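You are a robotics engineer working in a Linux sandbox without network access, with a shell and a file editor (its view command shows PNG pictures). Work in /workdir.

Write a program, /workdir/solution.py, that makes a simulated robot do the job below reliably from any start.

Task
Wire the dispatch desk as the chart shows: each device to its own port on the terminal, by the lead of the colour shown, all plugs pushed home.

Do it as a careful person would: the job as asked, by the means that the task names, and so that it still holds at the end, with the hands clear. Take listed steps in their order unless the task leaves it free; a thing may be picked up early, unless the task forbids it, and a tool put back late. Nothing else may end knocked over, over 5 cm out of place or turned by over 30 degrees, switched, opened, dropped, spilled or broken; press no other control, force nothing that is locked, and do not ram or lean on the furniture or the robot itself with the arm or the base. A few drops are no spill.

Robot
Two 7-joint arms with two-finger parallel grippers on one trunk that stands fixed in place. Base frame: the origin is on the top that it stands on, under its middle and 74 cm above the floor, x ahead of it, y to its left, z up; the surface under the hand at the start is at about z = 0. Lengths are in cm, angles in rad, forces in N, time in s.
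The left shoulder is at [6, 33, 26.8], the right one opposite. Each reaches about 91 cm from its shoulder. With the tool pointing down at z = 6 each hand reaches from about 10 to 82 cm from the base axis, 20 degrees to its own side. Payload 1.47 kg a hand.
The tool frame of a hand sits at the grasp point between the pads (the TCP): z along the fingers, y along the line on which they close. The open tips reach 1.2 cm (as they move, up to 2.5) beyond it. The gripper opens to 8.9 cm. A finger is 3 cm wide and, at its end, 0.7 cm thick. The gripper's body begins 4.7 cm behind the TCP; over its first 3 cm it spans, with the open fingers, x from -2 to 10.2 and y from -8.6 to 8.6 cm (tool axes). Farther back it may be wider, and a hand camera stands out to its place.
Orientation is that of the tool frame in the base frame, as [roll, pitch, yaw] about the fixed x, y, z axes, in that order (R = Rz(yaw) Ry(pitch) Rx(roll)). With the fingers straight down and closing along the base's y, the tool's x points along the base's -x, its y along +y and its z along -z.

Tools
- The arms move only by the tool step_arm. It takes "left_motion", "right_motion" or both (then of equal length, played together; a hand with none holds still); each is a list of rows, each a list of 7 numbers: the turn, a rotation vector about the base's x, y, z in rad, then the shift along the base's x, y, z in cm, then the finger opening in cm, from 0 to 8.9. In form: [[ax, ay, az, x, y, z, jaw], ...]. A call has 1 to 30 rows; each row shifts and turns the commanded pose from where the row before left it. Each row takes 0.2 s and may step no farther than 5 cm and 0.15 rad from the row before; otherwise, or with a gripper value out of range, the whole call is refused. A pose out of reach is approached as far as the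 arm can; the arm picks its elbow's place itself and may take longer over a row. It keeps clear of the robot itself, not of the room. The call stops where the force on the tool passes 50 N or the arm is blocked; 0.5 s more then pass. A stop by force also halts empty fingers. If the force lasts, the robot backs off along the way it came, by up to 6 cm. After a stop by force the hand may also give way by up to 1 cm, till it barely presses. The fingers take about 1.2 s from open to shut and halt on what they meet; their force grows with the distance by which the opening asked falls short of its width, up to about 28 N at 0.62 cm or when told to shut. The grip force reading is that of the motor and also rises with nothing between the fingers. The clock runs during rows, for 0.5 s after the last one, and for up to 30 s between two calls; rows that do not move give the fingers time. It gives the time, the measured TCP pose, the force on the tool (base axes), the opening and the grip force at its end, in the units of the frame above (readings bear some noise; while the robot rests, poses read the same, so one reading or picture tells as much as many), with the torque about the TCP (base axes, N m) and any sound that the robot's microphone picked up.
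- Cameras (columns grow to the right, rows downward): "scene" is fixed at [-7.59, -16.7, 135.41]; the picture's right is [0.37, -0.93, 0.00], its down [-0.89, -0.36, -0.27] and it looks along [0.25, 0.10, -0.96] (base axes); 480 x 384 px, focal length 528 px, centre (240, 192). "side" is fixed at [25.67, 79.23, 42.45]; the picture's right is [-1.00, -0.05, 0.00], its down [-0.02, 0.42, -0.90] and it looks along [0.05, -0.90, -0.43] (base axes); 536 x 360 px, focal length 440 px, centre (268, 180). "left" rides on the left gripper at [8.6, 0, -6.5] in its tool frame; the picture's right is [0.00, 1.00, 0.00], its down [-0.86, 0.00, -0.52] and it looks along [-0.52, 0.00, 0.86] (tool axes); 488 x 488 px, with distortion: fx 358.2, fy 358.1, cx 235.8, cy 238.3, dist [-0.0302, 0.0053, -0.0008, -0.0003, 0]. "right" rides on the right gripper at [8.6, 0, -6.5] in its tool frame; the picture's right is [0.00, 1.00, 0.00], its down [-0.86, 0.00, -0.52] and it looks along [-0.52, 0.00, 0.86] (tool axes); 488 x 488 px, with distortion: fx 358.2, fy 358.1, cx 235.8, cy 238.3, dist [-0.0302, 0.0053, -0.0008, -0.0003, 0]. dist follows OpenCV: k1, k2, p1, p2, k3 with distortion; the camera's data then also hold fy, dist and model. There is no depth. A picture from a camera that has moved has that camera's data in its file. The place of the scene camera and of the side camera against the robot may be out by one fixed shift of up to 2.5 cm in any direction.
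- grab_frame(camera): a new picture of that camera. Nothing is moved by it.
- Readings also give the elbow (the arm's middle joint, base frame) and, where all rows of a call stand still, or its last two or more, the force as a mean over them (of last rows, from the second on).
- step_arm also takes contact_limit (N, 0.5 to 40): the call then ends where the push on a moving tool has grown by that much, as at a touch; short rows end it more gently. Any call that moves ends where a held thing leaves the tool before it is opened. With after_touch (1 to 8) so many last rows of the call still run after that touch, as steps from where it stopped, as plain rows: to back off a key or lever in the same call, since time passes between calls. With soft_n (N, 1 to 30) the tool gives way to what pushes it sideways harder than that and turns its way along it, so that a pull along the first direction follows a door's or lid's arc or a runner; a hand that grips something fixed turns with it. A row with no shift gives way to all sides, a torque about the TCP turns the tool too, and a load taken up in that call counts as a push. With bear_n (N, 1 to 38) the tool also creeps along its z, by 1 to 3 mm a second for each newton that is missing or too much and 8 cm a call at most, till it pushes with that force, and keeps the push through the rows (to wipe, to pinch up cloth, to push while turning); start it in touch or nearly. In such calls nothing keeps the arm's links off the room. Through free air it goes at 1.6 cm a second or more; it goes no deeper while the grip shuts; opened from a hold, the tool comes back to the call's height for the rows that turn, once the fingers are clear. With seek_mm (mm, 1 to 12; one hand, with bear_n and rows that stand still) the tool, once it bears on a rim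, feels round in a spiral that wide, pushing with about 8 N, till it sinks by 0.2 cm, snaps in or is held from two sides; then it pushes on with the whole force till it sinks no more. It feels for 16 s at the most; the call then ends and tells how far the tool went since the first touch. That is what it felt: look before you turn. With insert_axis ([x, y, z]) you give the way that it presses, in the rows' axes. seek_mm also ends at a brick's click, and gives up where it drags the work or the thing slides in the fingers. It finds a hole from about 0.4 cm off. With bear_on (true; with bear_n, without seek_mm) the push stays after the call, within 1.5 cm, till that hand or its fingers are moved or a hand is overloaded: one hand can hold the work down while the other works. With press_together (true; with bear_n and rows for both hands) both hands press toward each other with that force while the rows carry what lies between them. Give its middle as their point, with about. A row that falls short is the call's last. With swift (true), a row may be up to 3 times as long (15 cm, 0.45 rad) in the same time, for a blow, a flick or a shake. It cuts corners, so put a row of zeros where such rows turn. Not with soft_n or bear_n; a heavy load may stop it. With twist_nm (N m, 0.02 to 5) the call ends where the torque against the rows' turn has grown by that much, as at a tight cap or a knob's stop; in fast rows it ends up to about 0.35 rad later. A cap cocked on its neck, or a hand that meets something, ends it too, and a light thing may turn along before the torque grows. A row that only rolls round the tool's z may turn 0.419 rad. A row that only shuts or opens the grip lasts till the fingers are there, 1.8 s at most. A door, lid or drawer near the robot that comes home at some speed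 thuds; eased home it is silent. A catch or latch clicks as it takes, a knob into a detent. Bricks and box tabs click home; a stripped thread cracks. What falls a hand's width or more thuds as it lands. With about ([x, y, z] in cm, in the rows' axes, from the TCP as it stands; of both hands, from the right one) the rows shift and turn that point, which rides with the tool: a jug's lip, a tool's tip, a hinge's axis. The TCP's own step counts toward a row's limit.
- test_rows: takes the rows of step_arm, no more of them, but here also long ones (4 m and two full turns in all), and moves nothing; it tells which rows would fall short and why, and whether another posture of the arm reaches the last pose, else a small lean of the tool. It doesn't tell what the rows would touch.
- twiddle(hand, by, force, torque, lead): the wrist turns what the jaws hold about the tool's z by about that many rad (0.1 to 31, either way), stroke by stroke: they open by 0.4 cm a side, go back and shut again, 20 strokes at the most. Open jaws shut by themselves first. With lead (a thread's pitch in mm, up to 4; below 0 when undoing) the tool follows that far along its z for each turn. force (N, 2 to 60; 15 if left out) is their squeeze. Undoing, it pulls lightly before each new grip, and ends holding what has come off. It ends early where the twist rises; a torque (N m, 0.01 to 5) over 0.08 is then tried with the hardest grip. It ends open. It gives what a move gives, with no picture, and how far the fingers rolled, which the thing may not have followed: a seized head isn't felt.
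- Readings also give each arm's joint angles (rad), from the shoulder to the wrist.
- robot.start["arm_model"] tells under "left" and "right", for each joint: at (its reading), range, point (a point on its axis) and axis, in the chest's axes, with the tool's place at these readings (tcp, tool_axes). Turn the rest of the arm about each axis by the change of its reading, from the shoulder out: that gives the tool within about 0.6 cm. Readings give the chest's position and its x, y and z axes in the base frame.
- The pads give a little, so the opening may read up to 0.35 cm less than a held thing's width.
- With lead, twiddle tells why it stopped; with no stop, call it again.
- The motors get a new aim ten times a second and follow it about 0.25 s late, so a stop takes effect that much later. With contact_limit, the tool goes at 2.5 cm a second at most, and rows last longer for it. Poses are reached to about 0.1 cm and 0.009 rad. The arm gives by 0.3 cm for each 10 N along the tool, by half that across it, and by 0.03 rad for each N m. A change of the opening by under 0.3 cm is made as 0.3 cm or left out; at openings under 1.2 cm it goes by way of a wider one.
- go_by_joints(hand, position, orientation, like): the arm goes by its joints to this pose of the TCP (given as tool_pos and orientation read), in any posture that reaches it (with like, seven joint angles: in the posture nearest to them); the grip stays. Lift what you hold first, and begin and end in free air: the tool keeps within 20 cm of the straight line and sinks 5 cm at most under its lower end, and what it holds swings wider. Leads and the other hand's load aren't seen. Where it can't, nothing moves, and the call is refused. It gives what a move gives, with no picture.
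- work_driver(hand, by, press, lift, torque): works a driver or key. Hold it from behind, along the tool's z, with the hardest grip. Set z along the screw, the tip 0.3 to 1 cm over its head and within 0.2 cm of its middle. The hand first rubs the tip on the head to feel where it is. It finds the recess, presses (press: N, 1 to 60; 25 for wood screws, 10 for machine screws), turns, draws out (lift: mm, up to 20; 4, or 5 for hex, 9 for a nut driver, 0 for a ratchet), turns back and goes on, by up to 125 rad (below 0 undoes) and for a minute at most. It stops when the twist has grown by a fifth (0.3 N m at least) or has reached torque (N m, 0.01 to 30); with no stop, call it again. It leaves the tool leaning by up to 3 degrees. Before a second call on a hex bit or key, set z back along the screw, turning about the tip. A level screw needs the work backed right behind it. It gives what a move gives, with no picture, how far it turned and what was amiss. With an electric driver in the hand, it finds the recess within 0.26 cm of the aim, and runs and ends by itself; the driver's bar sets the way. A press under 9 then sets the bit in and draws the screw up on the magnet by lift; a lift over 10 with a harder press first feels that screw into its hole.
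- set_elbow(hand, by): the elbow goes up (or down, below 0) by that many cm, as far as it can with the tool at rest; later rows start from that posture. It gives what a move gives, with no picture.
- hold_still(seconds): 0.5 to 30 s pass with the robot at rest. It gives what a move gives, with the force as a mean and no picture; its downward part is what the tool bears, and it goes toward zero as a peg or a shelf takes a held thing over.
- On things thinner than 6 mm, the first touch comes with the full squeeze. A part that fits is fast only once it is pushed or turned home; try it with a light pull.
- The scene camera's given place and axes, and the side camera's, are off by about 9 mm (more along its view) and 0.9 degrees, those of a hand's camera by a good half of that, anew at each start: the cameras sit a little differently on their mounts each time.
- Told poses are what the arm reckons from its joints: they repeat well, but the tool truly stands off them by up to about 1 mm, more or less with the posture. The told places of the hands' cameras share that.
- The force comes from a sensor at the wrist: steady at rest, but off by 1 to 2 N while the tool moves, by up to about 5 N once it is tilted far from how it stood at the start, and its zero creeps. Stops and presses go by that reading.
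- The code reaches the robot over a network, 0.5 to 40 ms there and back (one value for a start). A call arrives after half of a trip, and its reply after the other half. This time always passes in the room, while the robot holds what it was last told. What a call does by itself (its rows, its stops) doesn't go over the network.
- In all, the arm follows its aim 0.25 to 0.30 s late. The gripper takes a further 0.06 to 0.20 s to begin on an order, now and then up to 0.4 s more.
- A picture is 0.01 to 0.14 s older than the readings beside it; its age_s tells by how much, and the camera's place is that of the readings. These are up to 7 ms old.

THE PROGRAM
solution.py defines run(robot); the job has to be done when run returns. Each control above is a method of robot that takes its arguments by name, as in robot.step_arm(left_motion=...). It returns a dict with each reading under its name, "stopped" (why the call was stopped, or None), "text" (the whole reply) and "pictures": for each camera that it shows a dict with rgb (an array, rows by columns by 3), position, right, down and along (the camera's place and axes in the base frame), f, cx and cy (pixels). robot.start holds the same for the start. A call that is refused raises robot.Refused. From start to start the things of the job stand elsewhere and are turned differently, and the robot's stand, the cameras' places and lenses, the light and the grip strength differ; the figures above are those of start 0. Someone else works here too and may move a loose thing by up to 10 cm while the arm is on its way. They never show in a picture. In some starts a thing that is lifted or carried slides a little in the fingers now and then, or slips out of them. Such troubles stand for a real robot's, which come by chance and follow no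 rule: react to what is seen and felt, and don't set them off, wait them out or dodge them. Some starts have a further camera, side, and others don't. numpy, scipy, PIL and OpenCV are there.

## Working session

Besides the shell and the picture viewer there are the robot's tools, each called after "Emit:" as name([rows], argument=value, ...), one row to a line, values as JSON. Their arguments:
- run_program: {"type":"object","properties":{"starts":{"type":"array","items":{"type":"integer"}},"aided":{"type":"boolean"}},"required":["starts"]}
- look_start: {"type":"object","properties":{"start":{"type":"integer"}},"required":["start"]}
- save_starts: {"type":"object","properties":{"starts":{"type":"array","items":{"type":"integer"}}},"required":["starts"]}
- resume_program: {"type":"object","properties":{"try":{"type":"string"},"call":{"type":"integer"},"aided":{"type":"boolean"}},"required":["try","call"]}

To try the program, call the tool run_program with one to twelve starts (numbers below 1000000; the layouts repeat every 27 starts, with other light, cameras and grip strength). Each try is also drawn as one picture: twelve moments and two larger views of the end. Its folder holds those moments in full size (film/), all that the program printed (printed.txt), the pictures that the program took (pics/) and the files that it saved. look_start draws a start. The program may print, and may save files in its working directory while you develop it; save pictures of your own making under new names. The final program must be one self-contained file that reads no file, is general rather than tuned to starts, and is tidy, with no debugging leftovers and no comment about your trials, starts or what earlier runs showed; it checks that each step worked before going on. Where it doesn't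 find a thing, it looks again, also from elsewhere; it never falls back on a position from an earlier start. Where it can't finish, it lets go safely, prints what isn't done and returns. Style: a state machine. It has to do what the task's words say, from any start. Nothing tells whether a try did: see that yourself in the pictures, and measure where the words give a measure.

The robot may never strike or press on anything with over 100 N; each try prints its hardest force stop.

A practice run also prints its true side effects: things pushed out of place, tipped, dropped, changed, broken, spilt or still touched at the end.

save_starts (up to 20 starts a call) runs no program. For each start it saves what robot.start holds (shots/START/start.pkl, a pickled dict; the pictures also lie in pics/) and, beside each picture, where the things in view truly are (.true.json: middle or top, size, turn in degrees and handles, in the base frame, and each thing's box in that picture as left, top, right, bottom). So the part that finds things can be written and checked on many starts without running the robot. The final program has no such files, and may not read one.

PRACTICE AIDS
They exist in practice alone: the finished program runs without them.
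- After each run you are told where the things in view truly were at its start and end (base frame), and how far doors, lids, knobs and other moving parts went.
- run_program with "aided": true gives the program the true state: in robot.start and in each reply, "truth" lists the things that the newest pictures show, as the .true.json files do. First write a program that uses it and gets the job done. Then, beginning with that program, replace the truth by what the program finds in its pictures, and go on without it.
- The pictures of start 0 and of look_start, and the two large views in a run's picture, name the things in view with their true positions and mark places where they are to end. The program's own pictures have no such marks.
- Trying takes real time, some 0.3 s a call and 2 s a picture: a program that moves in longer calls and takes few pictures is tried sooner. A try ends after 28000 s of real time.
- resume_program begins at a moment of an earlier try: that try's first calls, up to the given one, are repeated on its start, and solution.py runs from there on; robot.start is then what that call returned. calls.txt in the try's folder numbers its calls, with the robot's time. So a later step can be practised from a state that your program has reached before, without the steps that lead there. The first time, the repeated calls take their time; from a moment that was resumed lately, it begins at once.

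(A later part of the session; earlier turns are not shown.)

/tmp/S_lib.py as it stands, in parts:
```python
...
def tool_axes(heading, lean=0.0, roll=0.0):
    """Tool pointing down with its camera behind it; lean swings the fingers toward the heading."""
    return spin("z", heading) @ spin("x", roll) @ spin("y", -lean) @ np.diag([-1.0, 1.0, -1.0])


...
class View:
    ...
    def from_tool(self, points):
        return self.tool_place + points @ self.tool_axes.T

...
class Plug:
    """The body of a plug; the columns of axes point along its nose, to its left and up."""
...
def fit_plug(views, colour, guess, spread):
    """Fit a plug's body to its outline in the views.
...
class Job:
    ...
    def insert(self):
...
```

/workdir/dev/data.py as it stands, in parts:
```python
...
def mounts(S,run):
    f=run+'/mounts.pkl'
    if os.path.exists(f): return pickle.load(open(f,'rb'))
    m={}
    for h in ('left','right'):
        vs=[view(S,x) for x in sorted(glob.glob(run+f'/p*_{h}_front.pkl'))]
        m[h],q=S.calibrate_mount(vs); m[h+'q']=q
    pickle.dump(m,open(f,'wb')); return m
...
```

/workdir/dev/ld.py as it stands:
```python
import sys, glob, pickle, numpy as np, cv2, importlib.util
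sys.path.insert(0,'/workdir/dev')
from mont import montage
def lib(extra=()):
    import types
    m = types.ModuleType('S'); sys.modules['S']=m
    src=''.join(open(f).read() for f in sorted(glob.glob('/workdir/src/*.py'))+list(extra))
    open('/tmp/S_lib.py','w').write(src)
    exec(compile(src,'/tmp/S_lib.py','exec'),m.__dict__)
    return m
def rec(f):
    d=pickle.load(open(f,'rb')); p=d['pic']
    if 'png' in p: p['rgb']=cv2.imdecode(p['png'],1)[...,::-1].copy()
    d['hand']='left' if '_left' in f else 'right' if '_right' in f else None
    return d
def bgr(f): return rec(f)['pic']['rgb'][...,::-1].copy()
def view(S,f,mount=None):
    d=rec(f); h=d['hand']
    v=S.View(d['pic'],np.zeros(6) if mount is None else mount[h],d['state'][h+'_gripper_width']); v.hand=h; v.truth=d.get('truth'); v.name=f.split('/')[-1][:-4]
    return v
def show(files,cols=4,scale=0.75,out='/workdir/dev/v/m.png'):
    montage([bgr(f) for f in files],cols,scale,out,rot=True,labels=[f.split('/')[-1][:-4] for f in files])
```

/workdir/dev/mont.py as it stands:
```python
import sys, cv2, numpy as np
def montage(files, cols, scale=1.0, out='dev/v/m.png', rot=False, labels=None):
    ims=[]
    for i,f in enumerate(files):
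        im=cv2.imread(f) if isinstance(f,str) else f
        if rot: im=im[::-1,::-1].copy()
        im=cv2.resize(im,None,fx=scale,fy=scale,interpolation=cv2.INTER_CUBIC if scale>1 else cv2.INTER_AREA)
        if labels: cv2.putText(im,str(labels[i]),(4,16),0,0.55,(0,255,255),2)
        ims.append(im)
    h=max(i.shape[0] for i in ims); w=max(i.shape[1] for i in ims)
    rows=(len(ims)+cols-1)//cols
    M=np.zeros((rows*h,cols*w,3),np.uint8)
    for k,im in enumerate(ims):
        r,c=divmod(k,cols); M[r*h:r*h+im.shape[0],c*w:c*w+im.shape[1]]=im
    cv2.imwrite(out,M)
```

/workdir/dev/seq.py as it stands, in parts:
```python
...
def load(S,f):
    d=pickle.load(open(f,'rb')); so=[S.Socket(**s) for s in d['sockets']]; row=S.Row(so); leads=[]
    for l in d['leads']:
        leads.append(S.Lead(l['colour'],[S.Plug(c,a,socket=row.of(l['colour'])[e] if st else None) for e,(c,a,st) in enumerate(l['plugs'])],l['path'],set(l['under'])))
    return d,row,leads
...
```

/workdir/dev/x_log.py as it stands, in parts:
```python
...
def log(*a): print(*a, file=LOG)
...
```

```bash
cd /workdir && cat > dev/mk_hand.py <<'EOF'
"""collects in-hand pictures with the plug's place in the tool as the following snap tells it"""
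import sys,re; sys.path.insert(0,'/workdir/dev')
from ld import *
S=lib(); cases=[]
POSE=r'[lr] \[([-\d.]+), ([-\d.]+), ([-\d.]+)\] h([-\d.]+) l([-\d.]+) r([-\d.]+)'
def pose(l):
    v=np.array(list(map(float,re.search(POSE,l).groups()))); v[3:]=np.radians(v[3:]); return v
for f in sorted(glob.glob('/workdir/runs/01[14-9]_*/log.txt')+glob.glob('/workdir/runs/0[2-9]?_*/log.txt')):
    run=f[:-8]
    if not glob.glob(run+'/mounts.pkl'): continue
    for blk in open(f).read().split('   MOVE ')[1:]:
        blk=blk.split('== look')[0].split('== check')[0]
        if '== aim' not in blk: continue
        colour={c[0]:c for c in S.COLOURS}[blk.split()[1][0]]
        gp=pose([l for l in blk.split('== carry')[0].split('\n') if re.search(POSE,l)][-1])
        fit0=re.search(r'fit \w+ q[\d.]+ \[([^\]]*)\] d \[([^\]]*)\] \[([^\]]*)\]',blk.split('== grip')[0])
        c0=np.array(fit0.group(1).split(),float); ax=S.tool_axes(*gp[3:])
        aims=blk.split('== aim')[1:]
        lean0=pose([l for l in aims[0].split('\n') if re.search(POSE,l)][0])[4]
        truth=None
        if 'heard: snap' in aims[-1]:
            e=pose([l for l in aims[-1].split('== release')[1].split('\n') if re.search(POSE,l)][0])
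            truth=(np.array([37.47,e[1],3.4])-e[:3])@S.tool_axes(*e[3:])
        for k,a in enumerate(aims):
            pic=re.search(r'pic (\S+)',a).group(1)
            cases.append(dict(file=f'{run}/{pic}.pkl',run=run,colour=colour,guess=(c0-gp[:3])@ax,desk=(np.r_[c0[:2],0.8]-gp[:3])@ax,z0=c0[2],lean=lean0,truth=truth,last=k==len(aims)-1,first=k==0))
pickle.dump(cases,open('/workdir/dev/hand.pkl','wb')); print(len(cases),sum(c['truth'] is not None for c in cases))
EOF
python3 dev/mk_hand.py
cat > dev/t_inhand.py <<'EOF'
import sys; sys.path.insert(0,'/workdir/dev')
from ld import *
S=lib(); np.set_printoptions(precision=2,suppress=True,linewidth=200)
cases=pickle.load(open('/workdir/dev/hand.pkl','rb')); R={}
A=S.tool_axes(0.0,np.radians(12))
for c in cases:
    if c['truth'] is None or not c['last']: continue
    v=view(S,c['file'],pickle.load(open(c['run']+'/mounts.pkl','rb')))
    guess=S.Plug(v.from_tool(c['guess']*[1,0,1]),v.tool_axes@S.tool_axes(0.0,c['lean']).T)
    s=S.fit_plug([v],c['colour'],guess,(0.3,0.02,0.25,0.01,0.08,0.02))
    est=(s.centre-v.tool_place)@v.tool_axes; ax=v.tool_axes.T@s.axes
    R.setdefault(c['colour'],[]).append(np.r_[(A@(c['guess']-c['truth']))[[0,2]],(A@(est-c['truth']))[[0,2]],np.degrees(c['lean']),np.degrees(np.arctan2(ax[2,0],-ax[0,0])),s.quality,c['z0'],(A@c['truth'])[[0,2]]])
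for k,r in R.items(): r=np.array(r); print(k,len(r),'med',np.median(r,0),'sd',r.std(0))
print(np.array(R['white']))
EOF
python3 dev/t_inhand.py
```

```text
131 113
white 24 med [-0.1   0.19 -0.1   0.28 15.45 14.32  0.74  1.    1.17 -2.04] sd [0.18 0.13 0.31 0.25 2.19 3.54 0.16 0.1  0.19 0.16]
blue 23 med [-0.05  0.14 -0.03  0.07 14.5  13.17  0.92  0.93  1.1  -2.03] sd [0.23 0.16 0.23 0.1  1.8  1.88 0.06 0.08 0.22 0.17]
green 20 med [ 0.01  0.11  0.03  0.04 15.35 13.59  0.79  0.94  1.1  -2.05] sd [0.15 0.12 0.18 0.11 1.53 1.56 0.09 0.06 0.19 0.16]
red 21 med [-0.09  0.14  0.03  0.03 14.3  12.84  0.89  0.91  1.17 -2.04] sd [0.16 0.11 0.14 0.09 2.54 2.22 0.07 0.1  0.18 0.12]
yellow 23 med [-0.06  0.14  0.03  0.02 14.7  12.76  0.94  0.93  1.15 -2.02] sd [0.13 0.1  0.11 0.07 1.92 1.4  0.07 0.09 0.15 0.18]
[[-0.08  0.14 -0.05  0.07 15.   12.27  0.9   0.91  1.1  -2.06]
 [-0.05  0.25 -0.24  0.19 15.9  14.44  0.88  1.05  1.17 -2.03]
 [-0.02  0.15  0.05  0.01 16.4  12.69  0.77  0.96  1.1  -1.97]
 [-0.14  0.32  0.37  0.56 15.5  18.15  0.47  1.08  1.08 -2.03]
 [-0.1   0.38  0.07  0.76 17.8  19.62  0.64  1.21  1.14 -2.19]
 [-0.15  0.09  0.41  0.5  14.1  14.48  0.42  0.92  1.19 -1.93]
 [-0.2   0.25 -0.4   0.62 14.2  10.39  0.56  0.96  1.28 -2.05]
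 [ 0.02  0.08  0.48  0.5  13.3  16.69  0.44  0.9   1.01 -1.99]
 [ 0.62  0.05  0.73 -0.11 13.9  12.09  0.93  0.96  0.43 -2.23]
 [ 0.14 -0.01  0.04 -0.02 14.7  14.13  0.73  0.96  0.94 -1.83]
 [ 0.1  -0.06  0.57  0.36 14.3  17.23  0.51  0.91  0.97 -1.84]
 [-0.07  0.23 -0.22  0.19 15.4  13.53  0.75  0.95  1.16 -2.07]
 [-0.09  0.11  0.19  0.43 15.7  17.22  0.52  1.01  1.16 -1.87]
 [-0.36  0.31 -0.36  0.32 15.4  12.84  0.88  1.02  1.39 -2.12]
 [-0.1   0.2  -0.27  0.16 20.6  18.54  0.74  1.12  1.17 -2.22]
 [-0.17  0.25 -0.16  0.14 16.7  14.21  0.88  1.07  1.24 -2.32]
 [-0.03  0.15 -0.16  0.57 14.9   9.92  0.63  0.9   1.22 -2.41]
 [-0.23  0.42 -0.19  0.23 18.2  16.56  0.73  1.16  1.32 -2.06]
 [-0.11  0.18 -0.16  0.06 16.2  13.65  0.87  0.99  1.17 -1.94]
 [-0.22  0.47 -0.4   0.45 23.1  25.88  0.84  1.28  1.31 -2.39]
 [-0.23  0.39  0.06  0.76 14.4  19.34  0.51  1.03  1.39 -2.14]
 [-0.04  0.09 -0.24  0.15 14.   14.1   0.74  0.88  1.09 -2.01]
 [-0.25  0.14  0.06  0.61 17.2  20.    0.5   1.08  1.32 -1.87]
 [-0.14  0.23 -0.26  0.12 16.4  12.7   0.86  1.05  1.33 -2.02]]
```

```bash
cd /workdir && wc -l src/*.py dev/*.py && cat src/a_head.py src/b_view.py src/c_rig.py
```

```text
    78 src/a_head.py
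   143 src/b_view.py
   145 src/c_rig.py
   116 src/d_sockets.py
   370 src/e_leads.py
   102 src/f_model.py
   248 src/g_plan.py
   335 src/h_job.py
    75 dev/ba.py
    92 dev/base.py
     4 dev/build.py
    34 dev/data.py
     8 dev/ed.py
    19 dev/fails.py
    23 dev/finger.py
    53 dev/finger2.py
    41 dev/geo.py
    22 dev/ld.py
    27 dev/mk_hand.py
    11 dev/mk_lay.py
    15 dev/mont.py
    14 dev/pics.py
    24 dev/seq.py
    29 dev/t_ba.py
    21 dev/t_cal.py
    29 dev/t_hand.py
    29 dev/t_hand2.py
    14 dev/t_inhand.py
    19 dev/t_leads.py
    42 dev/t_plan.py
    26 dev/t_refit.py
    22 dev/t_rod.py
    22 dev/x_collect.py
    34 dev/x_exp.py
    36 dev/x_log.py
    47 dev/x_run.py
  2369 total
"""Wire the dispatch desk as its chart shows.

Lengths are in cm, angles in rad unless a name says degrees, forces in N. The base frame has x
ahead, y to the left and z up; the desk top is z = 0. A plug's heading is the direction in which
its nose points; the sockets face the robot, so a plug goes in at heading 0.
"""
from dataclasses import dataclass, field
from enum import Enum

import cv2
import numpy as np
from scipy import ndimage, sparse
from scipy.optimize import least_squares
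from scipy.sparse.csgraph import dijkstra
from scipy.spatial import cKDTree
from scipy.spatial.transform import Rotation

HANDS = ("left", "right")
SIDE = {"left": 1, "right": -1}
OTHER = {"left": "right", "right": "left"}
COLOURS = ("red", "yellow", "green", "blue", "white")
UP = np.array([0.0, 0.0, 1.0])

# The parts, as built.
BODY_HALF = np.array([1.5, 0.822, 0.8])   # plug body: along its axis, across, up
BODY_ROUNDING = 0.2
BOOT_END = 2.5                            # from the body's middle back to where the cable begins
CABLE_RADIUS = 0.2
SOCKET_SIZE = {"slot": (1.35, 0.6), "round": (0.7, 0.7), "jack": (1.32, 0.92)}
NOSE_LENGTH = {"slot": 0.9, "round": 1.0, "jack": 1.3}
PORT_PITCH = 3.6
SAG_LENGTH = 9.0                          # a cable that leaves a socket sinks to the desk over about this

# The robot's feet on the desk: middle and radius.
BASE = {"left": np.array([6.0, 33.0]), "right": np.array([6.0, -33.0])}
FEET = ((BASE["left"], 6.4), (BASE["right"], 6.4), (np.zeros(2), 5.0))

# The hand.
CAMERA_PLACE = np.array([8.6, 0.0, -6.5])
CAMERA_AXES = np.array([[0.0, 1.0, 0.0], [-0.85624, 0.0, -0.51658], [-0.51658, 0.0, 0.85624]])
FINGER_HALF_WIDTH = 1.6
JAW_WIDE = 8.9


def unit(heading):
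    return np.array([np.cos(heading), np.sin(heading), 0.0])


def ramp(value, low, high):
    """0 at low, 1 at high, straight between and level beyond."""
    return np.clip((value - low) / (high - low), 0, 1)


def flat_unit(heading):
    return np.stack([np.cos(heading), np.sin(heading)], -1)


def wrap(angle):
    return (angle + np.pi) % (2 * np.pi) - np.pi


def spin(axis, angle):
    return Rotation.from_euler(axis, angle).as_matrix()


def tool_axes(heading, lean=0.0, roll=0.0):
    """Tool pointing down with its camera behind it; lean swings the fingers toward the heading."""
    return spin("z", heading) @ spin("x", roll) @ spin("y", -lean) @ np.diag([-1.0, 1.0, -1.0])


def tip_reach(opening):
    """How far the finger tips stand beyond the TCP; the fingers swing on links 5.5 cm long."""
    return np.sqrt(5.5 ** 2 - (opening / 2 - 0.9) ** 2) - 3.13


def sample(image, uv, order=1):
    return ndimage.map_coordinates(image, [uv[..., 1], uv[..., 0]], order=order, mode="nearest")


# ------------------------------------------------------------------------------------ cameras

class View:
    """A picture of a hand camera, with the camera's true mounting applied to its told pose."""

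    def __init__(self, picture, mount, opening):
        self.rgb = np.asarray(picture["rgb"])
        self.opening = opening
        self.focal = np.array([picture["f"], picture.get("fy", picture["f"])], float)
        self.centre = np.array([picture["cx"], picture["cy"]], float)
        self.dist = np.array(picture.get("dist", np.zeros(5)), float)
        told = np.array([picture["right"], picture["down"], picture["along"]], float)
        self.tool_axes = Rotation.from_matrix(told.T @ CAMERA_AXES).as_matrix()
        self.tool_place = np.array(picture["position"], float) - self.tool_axes @ CAMERA_PLACE
        self.set_mount(mount)

    def set_mount(self, mount):
        """mount: shift and rotation vector of the camera against its told pose, in its own axes."""
        self.place = self.from_tool(CAMERA_PLACE + mount[:3] @ CAMERA_AXES)
        self.axes = Rotation.from_rotvec(mount[3:6]).as_matrix().T @ CAMERA_AXES @ self.tool_axes.T

    def from_tool(self, points):
        return self.tool_place + points @ self.tool_axes.T

    def project(self, points):
        local = (points - self.place) @ self.axes.T
        depth = np.maximum(local[..., 2], 1e-3)
        x, y = np.clip(local[..., 0] / depth, -1.5, 1.5), np.clip(local[..., 1] / depth, -1.5, 1.5)
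        k1, k2, p1, p2, k3 = self.dist
        r2 = x * x + y * y
        gain = 1 + r2 * (k1 + r2 * (k2 + r2 * k3))
        bent = np.stack([x * gain + 2 * p1 * x * y + p2 * (r2 + 2 * x * x),
                         y * gain + 2 * p2 * x * y + p1 * (r2 + 2 * y * y)], -1)
        return bent * self.focal + self.centre

    def rays(self, uv):
        matrix = np.array([[self.focal[0], 0, self.centre[0]], [0, self.focal[1], self.centre[1]], [0, 0, 1]])
        flat = cv2.undistortPoints(np.asarray(uv, float).reshape(-1, 1, 2), matrix, self.dist)[:, 0]
        return (np.c_[flat, np.ones(len(flat))] @ self.axes).reshape(np.shape(uv)[:-1] + (3,))

    def onto_plane(self, uv, axis, level):
        rays = self.rays(uv)
        return self.place + rays * ((level - self.place[axis]) / rays[..., axis])[..., None]

    def warp(self, image, points):
        uv = self.project(points).astype(np.float32)
        return cv2.remap(image, uv[..., 0], uv[..., 1], cv2.INTER_LINEAR)

    def clear_of_fingers(self, margin=0.15):
        """Mask of the pixels that the hand's own fingers don't cover."""
        mask = np.ones(self.rgb.shape[:2], np.uint8)
        blocks = (((-1.6, 1.6), (0.0, 0.72), (-4.0, 0.0)), ((-0.8, 0.8), (0.7, 1.45), (-4.0, -0.8)),
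                  ((-1.7, 1.7), (0.4, 2.1), (-5.2, -3.5)), ((-1.7, 1.7), (1.0, 4.5), (-7.5, -5.0)))
        for sign in (1, -1):
            for spans in blocks:
                grown = [(low - margin, high + margin) for low, high in spans]
                corners = np.stack(np.meshgrid(*grown), -1).reshape(-1, 3)
                corners = (corners + [0, self.opening / 2, tip_reach(self.opening)]) * [1, sign, 1]
                outline = cv2.convexHull(self.project(self.from_tool(corners)).astype(np.int32))
                cv2.fillConvexPoly(mask, outline, 0)
        mask[:2], mask[-2:], mask[:, :2], mask[:, -2:] = 0, 0, 0, 0
        return mask


def edge_offsets(strength, spots):
    """Where each row of strength peaks, to a fraction of the spacing of spots, and how high."""
    rows = np.arange(len(strength))
    best = np.clip(strength.argmax(1), 1, len(spots) - 2)
    before, peak, after = (strength[rows, best + k] for k in (-1, 0, 1))
    shift = np.clip(0.5 * (before - after) / np.minimum(before - 2 * peak + after, -1e-9), -1, 1)
    inner = (peak >= before) & (peak >= after)
    return spots[best] + shift * (spots[1] - spots[0]), peak * inner


# Outline edges of one finger, from the middle of its pad's tip: ends and outward direction.
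FINGER_EDGES = (((1.498, 0.30, 0.018), (1.498, 0.58, 0.018), (0, 0, 1)),
                ((-1.1, 0.0, 0.026), (1.0, 0.0, 0.026), (0, -1, 1)),
                ((-1.469, 0.007, -3.2), (-1.469, 0.007, -0.35), (0, -1, 0)),
                ((1.588, 0.689, -1.1), (1.588, 0.689, -0.35), (0, 1, 0)))


def finger_outline(view, opening):
    """Points on the fingers' outline in the picture, with their outward normals."""
    points, along, outward = [], [], []
    for sign in (1, -1):
        mirror = np.array([1, sign, 1])
        for start, end, normal in FINGER_EDGES:
            count = max(6, int(np.linalg.norm(np.subtract(end, start)) / 0.15))
            points.append((np.linspace(start, end, count) + [0, opening / 2, tip_reach(opening)]) * mirror)
            along.append(np.tile(np.subtract(end, start) * mirror, (count, 1)))
            outward.append(np.tile(normal * mirror, (count, 1)))
    points, along, outward = np.vstack(points), np.vstack(along), np.vstack(outward)
    uv = view.project(view.from_tool(points))
    tangent = view.project(view.from_tool(points + 0.01 * along)) - uv
    normals = np.c_[-tangent[:, 1], tangent[:, 0]] / np.linalg.norm(tangent, axis=1, keepdims=True)
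    normals *= np.sign(np.sum(normals * (view.project(view.from_tool(points + 0.01 * outward)) - uv), 1))[:, None]
    return points, uv, normals


def calibrate_mount(views):
    """Find how a hand's camera sits on its mount from the outline of the hand's black fingers."""
    greys = [view.rgb.astype(np.float32).mean(2) for view in views]
    steps = np.arange(-1.8, 1.81, 0.12)
    shifts = np.stack(np.meshgrid(steps, steps, steps), -1).reshape(-1, 3)
    score = np.zeros(len(shifts))
    for view, grey in zip(views, greys):
        view.set_mount(np.zeros(6))
        points, _, normals = finger_outline(view, view.opening)
        shade = np.log(cv2.GaussianBlur(grey, (0, 0), 2.0) + 10)
        uv = view.project(view.from_tool(points[::3])[None] - (shifts @ view.axes)[:, None])
        contrast = sample(shade, uv + 4 * normals[::3], 0) - sample(shade, uv - 4 * normals[::3], 0)
        score += np.clip(contrast, -0.3, 0.6).mean(1)
    guess = np.r_[shifts[score.argmax()], np.zeros(3 + len(views))]
    smooth = [cv2.GaussianBlur(grey, (0, 0), 0.8) for grey in greys]

    def outlines(params):
        for view, slack in zip(views, params[6:]):
            view.set_mount(params[:6])
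            yield finger_outline(view, view.opening + slack)[1:]

    for reach in (7, 4, 2.5):
        spots = np.arange(-reach, reach + 0.01, 0.5)
        seen = []
        for grey, (uv, normals) in zip(smooth, outlines(guess)):
            profile = sample(grey, uv[:, None] + spots[:, None] * normals[:, None], 3)
            offsets, peaks = edge_offsets(np.gradient(profile, axis=1), spots)
            good = (peaks > 3) & (uv.min(1) > reach) & (uv.max(1) < len(grey) - reach)
            seen.append((uv + offsets[:, None] * normals, normals, good))

        def misfit(params):
            gaps = np.concatenate([np.sum((uv - found) * normals, 1)[good]
                                   for (uv, _), (found, normals, good) in zip(outlines(params), seen)])
            robust = np.sign(gaps) * np.sqrt(np.log1p((gaps / (0.12 * reach)) ** 2))
            return np.r_[robust / 2, params[:3] / 0.6, params[3:6] / 0.005, params[6:] / 0.03]

        fit = least_squares(misfit, guess, x_scale=np.r_[[0.1] * 3, [0.005] * 3, [0.03] * len(views)])
        guess = fit.x
    for view in views:
        view.set_mount(guess[:6])
    total = sum(len(good) for _, _, good in seen)
    return guess[:6], np.sum(np.abs(fit.fun[:-len(guess)]) < 0.5) / total



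# --------------------------------------------------------------------------------------- arms

TRAVEL_HEIGHT = 25.0


def pose(place, heading, lean=0.0, roll=0.0):
    """A pose of a tool as one vector: x, y, z, heading, lean, roll."""
    return np.r_[place, heading, lean, roll]


def moved(start, x=0.0, y=0.0, z=0.0):
    return start + [x, y, z, 0, 0, 0]


def raised(start):
    return moved(start, z=max(0.0, TRAVEL_HEIGHT - start[2]))


class Rig:
    """The two arms: keeps track of what they were told, moves them and takes their pictures."""

    def __init__(self, robot):
        self.robot = robot
        self.reading = robot.start
        self.aim = {hand: np.zeros(6) for hand in HANDS}
        self.aim = {hand: self.measured(hand) for hand in HANDS}
        self.jaw = {hand: min(self.opening(hand), JAW_WIDE) for hand in HANDS}
        self.mount = {hand: np.zeros(6) for hand in HANDS}
        self.heard = ""

    def measured(self, hand):
        axes = Rotation.from_euler("xyz", self.reading[hand + "_orientation"]).as_matrix()
        heading, roll, dip = Rotation.from_matrix(axes @ tool_axes(0.0).T).as_euler("ZXY")
        near = self.aim[hand][3]
        return pose(self.reading[hand + "_tool_pos"], near + wrap(heading - near), -dip, roll)

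    def opening(self, hand):
        return self.reading[hand + "_gripper_width"]

    def force(self, hand):
        return np.array(self.reading[hand + "_ft_force"], float)

    def look(self, hand):
        picture = self.robot.grab_frame(camera=hand)["pictures"][hand]
        return View(picture, self.mount[hand], self.opening(hand))

    def steps(self, hand, path, stride, turn):
        """The poses along a path from the hand's aim, at most stride and turn apart."""
        poses = [self.aim[hand]]
        for goal in path:
            gap = goal - poses[-1]
            count = max(np.linalg.norm(gap[:3]) / stride, np.abs(gap[3:]).sum() / turn, 1)
            poses.extend(np.linspace(poses[-1], goal, int(np.ceil(count)) + 1)[1:])
        return poses

    def rows(self, hand, poses):
        rows = []
        for before, after in zip(poses, poses[1:]):
            turn = Rotation.from_matrix(tool_axes(*after[3:]) @ tool_axes(*before[3:]).T).as_rotvec()
            rows.append([*turn.tolist(), *(after - before)[:3].tolist(), float(self.jaw[hand])])
        return rows

    def arc(self, hand, goal):
        """A path to the goal that keeps its distance from the arm's own foot."""
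        ends = np.array([self.aim[hand], goal])
        offsets = ends[:, :2] - BASE[hand]
        bearings, radii = np.arctan2(offsets[:, 1], offsets[:, 0]), np.linalg.norm(offsets, axis=1)
        path = np.linspace(*ends, 8)
        path[:, :2] = BASE[hand] + np.linspace(*radii, 8)[:, None] * flat_unit(np.linspace(*bearings, 8))
        return path[1:]

    def travel(self, hand, goal):
        """Rise, then go to the goal at travelling height or more, with the elbow up. False if it fails."""
        if self.aim[hand][2] < TRAVEL_HEIGHT - 1:
            self.move({hand: [raised(self.aim[hand])]})
        goal = raised(goal)
        bearing = np.arctan2(*(goal[:2] - BASE[hand])[::-1])
        twist = np.clip(SIDE[hand] * (goal[3] - bearing) - np.pi, -2.9, 2.9)
        try:
            self.reading = self.robot.go_by_joints(
                hand=hand, position=goal[:3].tolist(), like=[-SIDE[hand] * bearing, -0.2, 0.0, 2.3, 0.0, 1.0, twist],
                orientation=Rotation.from_matrix(tool_axes(*goal[3:])).as_euler("xyz").tolist())
        except self.robot.Refused:
            path = self.arc(hand, goal)
            return self.reaches(hand, path) and not self.move({hand: path})
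        self.heard += self.reading["text"]
        self.aim[hand] = goal
        self.settle(hand, self.reading["stopped"])
        return not self.reading["stopped"]

    def go(self, hand, goal, jaw):
        """Travel to a goal and come down on it from above, with the fingers at an opening. False if it fails."""
        self.jaw[hand] = jaw
        return self.travel(hand, goal) and not self.move({hand: [goal] * 2})

    def park(self, hand):
        goal = pose([22.0, SIDE[hand] * 52.0, 38.0], SIDE[hand] * np.radians(70))
        if np.abs(goal - self.aim[hand]).max() > 0.5:
            self.travel(hand, goal)

    def settle(self, hand, stopped):
        """Take the measured pose for the aim where the two have parted."""
        gap = np.abs(self.measured(hand) - self.aim[hand])
        if stopped or (np.linalg.norm(self.force(hand)) < 5 and (gap[:3].max() > 0.22 or gap[3:].max() > 0.02)):
            self.aim[hand] = self.measured(hand)

    def reaches(self, hand, path):
        """Whether the arm can follow the whole path from where it stands."""
        poses = next(poses for stride in (5, 8, 12, 20, 400)
                     if len(poses := self.steps(hand, path, stride, stride / 20)) <= 31)
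        rows = self.rows(hand, poses)
        try:
            return "short" not in self.robot.test_rows(**{hand + "_motion": rows})["text"]
        except self.robot.Refused:
            return False

    def move(self, paths, stride=4.5, **options):
        """Play a path of poses for one hand or both; returns why it was stopped, or None."""
        poses = {hand: self.steps(hand, path, stride, 0.13) for hand, path in paths.items()}
        length = max(len(steps) for steps in poses.values())
        for steps in poses.values():
            steps.extend([steps[-1]] * (length - len(steps)))
        for first in range(0, length - 1, 30):
            parts = {hand: steps[first:first + 31] for hand, steps in poses.items()}
            motions = {hand + "_motion": self.rows(hand, part) for hand, part in parts.items()}
            self.reading = self.robot.step_arm(**motions, **options)
            self.heard += self.reading["text"]
            stopped = self.reading["stopped"]
            if "out of reach" in self.reading["text"] or "would meet" in self.reading["text"]:
                stopped = stopped or "out of reach"
            for hand, part in parts.items():
                self.aim[hand] = part[-1]
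                self.settle(hand, stopped or "bear_n" in options)
            if stopped:
                return stopped
        return None

    def wait(self, hand, rows, **options):
        return self.move({hand: [self.aim[hand]] * rows}, **options)

    def set_jaw(self, hand, opening):
        self.jaw[hand] = opening
        return self.wait(hand, 1)
```

```bash
cd /workdir && cat src/h_job.py | head -420
```

```text
# ------------------------------------------------------------------------------ state machine

HOVER = 7.0              # height above a grip from which it is checked by eye
PLAN_LIMIT = 70
HARD_PUSH = 38.0


class State(Enum):
    SURVEY = "survey"        # find the sockets
    CHART = "chart"          # read which colour goes where
    LOOK = "look"            # find the leads
    PLAN = "plan"            # choose the next grip and carry, and go above it
    APPROACH = "approach"    # check the grip from close by
    GRIP = "grip"
    CARRY = "carry"
    PUT_DOWN = "put_down"
    AIM = "aim"              # see how the plug sits in the fingers and line it up
    INSERT = "insert"
    RELEASE = "release"
    CHECK = "check"          # look at plugs that should be home
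    PRESS = "press"          # take a new grip on a plug that is partly in and push it home
    FINISH = "finish"        # clear the hands and tell what is done


def survey_pose(x, y):
    """A pose for looking at the devices' fronts; far out to the side it turns to keep the wrist at ease."""
    return pose([x, y, 15.0], np.sign(y) * np.radians(0.85) * max(0.0, abs(y) - BASE["left"][1]), np.radians(15))


def look_pose(hand, x, y, lean):
    """A pose for looking down at the desk, turned so that the arm stays out of the picture."""
    bearing = np.arctan2(y - BASE[hand][1], x - BASE[hand][0])
    return pose([x, y, 27.0], SIDE[hand] * max(0.0, SIDE[hand] * bearing + np.radians(15)), np.radians(lean))


class Job:
    def __init__(self, robot):
        self.rig = Rig(robot)
        self.rounds = dict.fromkeys(State, 0)
        self.fronts = []         # views of the devices' fronts
        self.row = None
        self.leads = []
        self.move = None
        self.held = None         # the gripped plug, in the tool's frame
        self.setbacks = []
        self.doubtful = []       # filled sockets that wait for a check
        self.pressing = None

    def run(self):
        state = State.SURVEY
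        while state:
            state = getattr(self, state.value)()

    def again(self, state, limit):
        """Count one more round of a state; False once the limit is used up."""
        self.rounds[state] += 1
        return self.rounds[state] < limit

    def setback(self, weight=1.0):
        """Remember that the present move failed, so that others are preferred."""
        self.setbacks.append((self.move, weight))

    def hands_in_turn(self):
        """The hands, first the one that stands nearer to the other's side."""
        return sorted(HANDS, key=lambda hand: SIDE[hand] * self.rig.aim[hand][1])

    # -- finding things

    def survey(self):
        rig, attempt = self.rig, self.rounds[State.SURVEY]
        rig.jaw = dict.fromkeys(HANDS, 6.5)
        views = {hand: [] for hand in HANDS}
        for y in np.linspace(54, 6, 5) + (0, 5, -4)[attempt]:
            goals = {hand: survey_pose(33.0 - attempt, y - 30 + 30 * SIDE[hand]) for hand in HANDS}
            for hand in HANDS:
                if not views[hand]:
                    rig.travel(hand, goals[hand])
            rig.move({hand: [goal] for hand, goal in goals.items()})
            for hand in HANDS:
                views[hand].append(rig.look(hand))
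        for hand in HANDS:
            mount, quality = calibrate_mount(views[hand])
            if quality > 0.5:
                rig.mount[hand] = mount
                self.fronts += views[hand]
        self.row = Row(locate_sockets(self.fronts)) if self.fronts else None
        if self.row and split_row(self.row.sockets):
            return State.CHART
        return State.SURVEY if self.again(State.SURVEY, 3) else State.FINISH

    def chart(self):
        rig, (ports, devices) = self.rig, split_row(self.row.sockets)
        stands = ((0, 0, 30, 37), (4, 3, 30, 42), (2, -4, 33, 33), (7, 0, 27, 47))
        back, aside, height, lean = stands[self.rounds[State.CHART]]
        y = ports[len(ports) // 2].place[1] + aside
        hand = "left" if y > -5 else "right"
        rig.park(OTHER[hand])
        rig.go(hand, pose([self.row.face_x - back, y, height], 0.0, np.radians(lean)), JAW_WIDE)
        chart = read_chart(rig.look(hand), self.row.face_x)
        if chart and assign_colours(ports, devices, chart):
            return State.LOOK
        return State.CHART if self.again(State.CHART, len(stands)) else State.FINISH

    def look(self):
        rig, stands = self.rig, ((14, 0, -20), (16, 6, -27), (11, -6, -14))
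        back, aside, lean = stands[self.rounds[State.LOOK]]
        rig.jaw = dict.fromkeys(HANDS, JAW_WIDE)
        views = []
        for out in (13, 30, 47):
            goals = {hand: look_pose(hand, self.row.face_x - back, self.row.middle + aside + SIDE[hand] * out, lean)
                     for hand in HANDS}
            for hand in [] if views else self.hands_in_turn():
                rig.travel(hand, goals[hand])
            rig.move({hand: [goal] for hand, goal in goals.items()})
            views += [rig.look(hand) for hand in HANDS]
        desk = DeskMap(views, self.row)
        found = [desk.find_lead(colour, self.row.of(colour)) for colour in COLOURS]
        self.leads = [lead for lead in found if lead]
        missing = [colour for colour, lead in zip(COLOURS, found)
                   if not lead and not all(socket.filled for socket in self.row.of(colour))]
        if missing and self.again(State.LOOK, len(stands)):
            return State.LOOK
        self.rounds[State.LOOK] = 0
        return State.PLAN

    def plan(self):
        moves = Planner(self.row, self.leads, self.setbacks).moves()
        if not moves or not self.again(State.PLAN, PLAN_LIMIT):
            return State.FINISH
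        rig, best = self.rig, moves[0]
        rig.park(OTHER[best.hand])
        if rig.travel(best.hand, best.grip):
            for self.move in moves:
                if (self.move.cost < best.cost + 1 and self.move.hand == best.hand
                        and np.allclose(self.move.grip, best.grip)
                        and rig.reaches(best.hand, [best.grip, *self.move.carry, self.move.ending])):
                    return State.APPROACH
        self.move = best
        self.setback(1.5)
        return State.PLAN

    # -- taking and carrying

    def approach(self):
        rig, move = self.rig, self.move
        rig.jaw[move.hand] = GRIP_JAW
        if rig.move({move.hand: [moved(move.grip, z=HOVER)] * 2}):
            self.setback()
            return State.LOOK
        view = rig.look(move.hand)
        if move.plug:
            self.held = fit_plug([view], move.lead.colour, move.plug, (0.35, 0.35, 0.1, 0.02, 0.06, 0.08))
            shift = np.r_[(self.held.centre - move.plug.centre)[:2], wrap(self.held.heading - move.plug.heading)]
            there = self.held.quality > 0.45 and np.linalg.norm(shift[:2]) < 1.0
        else:
            shift = cable_offset(view, move.lead.colour, move.spot)
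            there = shift is not None
        if not there:
            self.setback(0.4)
            return State.LOOK
        move.spot = move.spot + shift
        return State.GRIP

    def grip(self):
        rig, move, hand = self.rig, self.move, self.move.hand
        rig.move({hand: [moved(move.grip, z=2.5), move.grip]}, stride=0.5, contact_limit=4)
        short = rig.measured(hand)[2] - move.grip[2]
        if short < (0.6 if move.plug else 0.2):
            if short > 0.15:
                rig.move({hand: [moved(rig.aim[hand], z=0.12)]})
            rig.set_jaw(hand, 0.0)
            rig.wait(hand, 2)
            if self.holding():
                if move.plug:
                    now = rig.measured(hand)
                    axes = tool_axes(*now[3:])
                    self.held = Plug((self.held.centre - now[:3]) @ axes, axes.T @ self.held.axes)
                return State.CARRY
        self.setback()
        return State.RELEASE

    def holding(self):
        width = self.rig.opening(self.move.hand)
        return 1.45 < width < (2.25 if self.move.style.get("roll") else 1.85) if self.move.plug else 0.12 < width < 0.6

    def carry(self):
        rig, move, hand = self.rig, self.move, self.move.hand
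        path = [moved(move.grip, z=LIFT), *move.carry[1:]]
        stopped = rig.move({hand: path}, stride=0.5, contact_limit=6)
        if not self.holding():
            self.setback(0.2)
            return State.RELEASE
        if stopped:
            self.setback()
            pull = rig.force(hand)
            rig.move({hand: [moved(rig.aim[hand], *(1.5 * pull / max(np.linalg.norm(pull), 3.0)))]}, stride=0.5)
            return State.PUT_DOWN
        self.rounds[State.AIM] = 0
        if move.socket:
            return State.AIM
        self.setback(0.3)
        return State.PUT_DOWN

    def put_down(self):
        rig, move, hand = self.rig, self.move, self.move.hand
        low = np.r_[rig.aim[hand][:2], move.grip[2] + 0.15, rig.aim[hand][3], move.grip[4:]]
        low = next((moved(low, x=-back) for back in range(9) if hand_room(moved(low, x=-back), self.row) > 0.4), low)
        rig.move({hand: [np.r_[low[:2], rig.aim[hand][2], low[3:]], low]}, stride=0.5, contact_limit=4)
        return State.RELEASE

    def release(self):
        rig, hand = self.rig, self.move.hand
        self.let_go(hand)
        if "pop" in rig.heard or all(socket.filled for socket in self.row.sockets):
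            self.doubtful = [socket for socket in self.row.sockets if socket.filled]
        rig.heard = ""
        return State.CHECK if self.doubtful else State.LOOK

    def let_go(self, hand):
        self.rig.set_jaw(hand, GRIP_JAW - 0.2)
        self.rig.wait(hand, 1)
        self.rig.move({hand: [moved(self.rig.aim[hand], z=HOVER)]}, stride=1.2)

    # -- plugging in

    def plug_pose(self, gap):
        """The tool pose that holds the plug level and in line with its socket, its body gap from the device."""
        lean = np.arctan2(self.held.axes[2, 0], -self.held.axes[0, 0])
        centre = self.move.socket.place - [BODY_HALF[0] + gap, 0, 0]
        return pose(centre - tool_axes(0.0, lean) @ self.held.centre, 0.0, lean)

    def plug_gap(self):
        """How far the held plug's body stands from the device."""
        return self.plug_pose(0.0)[0] - self.rig.measured(self.move.hand)[0]

    def push_hard(self, hand):
        """Push the gripped plug straight on, slowly, until the arm meets firm resistance."""
        self.rig.move({hand: [moved(self.rig.aim[hand], x=3.55)]}, stride=0.12, contact_limit=HARD_PUSH)

    def aim(self):
        rig, move, hand = self.rig, self.move, self.move.hand
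        stopped = rig.move({hand: [self.plug_pose(AIM_GAP)] * 2}, stride=0.5, contact_limit=6)
        if not self.holding():
            return State.RELEASE
        view = rig.look(hand)
        centre = self.held.centre * [1, 0, 1]
        guess = Plug(view.from_tool(centre), view.tool_axes @ tool_axes(0.0, self.plug_pose(0.0)[4]).T)
        seen = fit_plug([view], move.lead.colour, guess, (0.3, 0.02, 0.25, 0.01, 0.08, 0.02))
        self.held = Plug((seen.centre - view.tool_place) @ view.tool_axes * [1, 0, 1], view.tool_axes.T @ seen.axes)
        if stopped or seen.quality < 0.35 or not np.radians(4) < self.plug_pose(0.0)[4] < np.radians(28):
            self.setback(0.3)
            return State.PUT_DOWN
        return State.INSERT

    def insert(self):
        rig, socket, hand = self.rig, self.move.socket, self.move.hand
        nose, heard = NOSE_LENGTH[socket.kind], len(rig.heard)
        rig.move({hand: [self.plug_pose(AIM_GAP - 1.0), self.plug_pose(nose + 0.35)]}, stride=0.5, contact_limit=6)
        if self.plug_gap() < nose + 0.8:
            rig.wait(hand, 5, bear_n=25, seek_mm=5 + 2 * self.rounds[State.AIM], insert_axis=[1, 0, 0])
        if "snap" not in rig.heard[heard:] and self.holding() and self.plug_gap() < nose - 0.3:
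            self.push_hard(hand)
        socket.snapped = "snap" in rig.heard[heard:]
        socket.filled = socket.snapped or (self.holding() and self.plug_gap() < nose - 0.4)
        if socket.filled:
            if not socket.snapped:
                self.doubtful.append(socket)
            return State.RELEASE
        if not self.holding():
            self.setback(0.3)
            return State.RELEASE
        rig.move({hand: [moved(rig.aim[hand], x=-2.0)]}, stride=0.5)
        if self.again(State.AIM, 3):
            return State.AIM
        self.setback(0.5)
        return State.PUT_DOWN

    def check(self):
        rig, socket = self.rig, self.doubtful.pop(0)
        hand = "left" if socket.place[1] > 0 else "right"
        rig.park(OTHER[hand])
        for back, aside, lean in ((4.0, 0.0, 0), (6.0, -2.0 * SIDE[hand], 8)):
            goal = pose([self.row.face_x - back, socket.place[1] + aside, 16.0], 0.0, np.radians(lean))
            if abs(rig.aim[hand][2] - goal[2]) > 0.5 or rig.move({hand: [goal] * 2}):
                rig.go(hand, goal, 6.5)
            seen = fit_plug([rig.look(hand)], socket.colour, seated_plug(socket), (0.35, 0.1, 0.08, 0.02, 0.05, 0.05))
            if seen.quality > 0.6:
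                break
        gap = seated_plug(socket).centre[0] - seen.centre[0]
        if seen.quality < 0.35:
            socket.filled = socket.snapped = False
        elif (gap > 0.4 or not socket.snapped) and socket.presses < 3:
            self.pressing = hand, socket, max(gap, 0.0)
            return State.PRESS
        else:
            socket.snapped = gap < 0.4
        if self.doubtful:
            return State.CHECK
        return State.FINISH if all(socket.filled for socket in self.row.sockets) else State.LOOK

    def press(self):
        rig, (hand, socket, gap) = self.rig, self.pressing
        spot = np.r_[seated_plug(socket).centre[:2] - [gap, 0], 0.0]
        goal = grip_poses(spot, GRIP_LEAN, floor=socket.place[2] - 1.3, back=(1.2, 3.3, 1.2)[socket.presses])
        socket.presses += 1
        rig.jaw[hand] = GRIP_JAW - 0.2
        rig.move({hand: [moved(goal, z=HOVER)] * 2})
        heard = len(rig.heard)
        if not rig.move({hand: [goal]}, stride=0.5, contact_limit=4):
            rig.set_jaw(hand, 0.0)
            rig.wait(hand, 2)
            self.push_hard(hand)
        self.let_go(hand)
        socket.snapped = "snap" in rig.heard[heard:]
        self.doubtful.insert(0, socket)
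        return State.CHECK

    # -- ending

    def finish(self):
        for hand in self.hands_in_turn():
            self.rig.park(hand)
        if not self.row or not all(socket.colour for socket in self.row.sockets):
            print("Not done: the sockets or the chart could not be made out, so nothing is wired.")
        elif all(socket.snapped for socket in self.row.sockets):
            print("All plugs are home.")
        else:
            print("Not done: no plug is home in the sockets for", ", ".join(
                f"{socket.colour} at y = {socket.place[1]:.0f}" for socket in self.row.sockets if not socket.snapped))


def run(robot):
    Job(robot).run()
```

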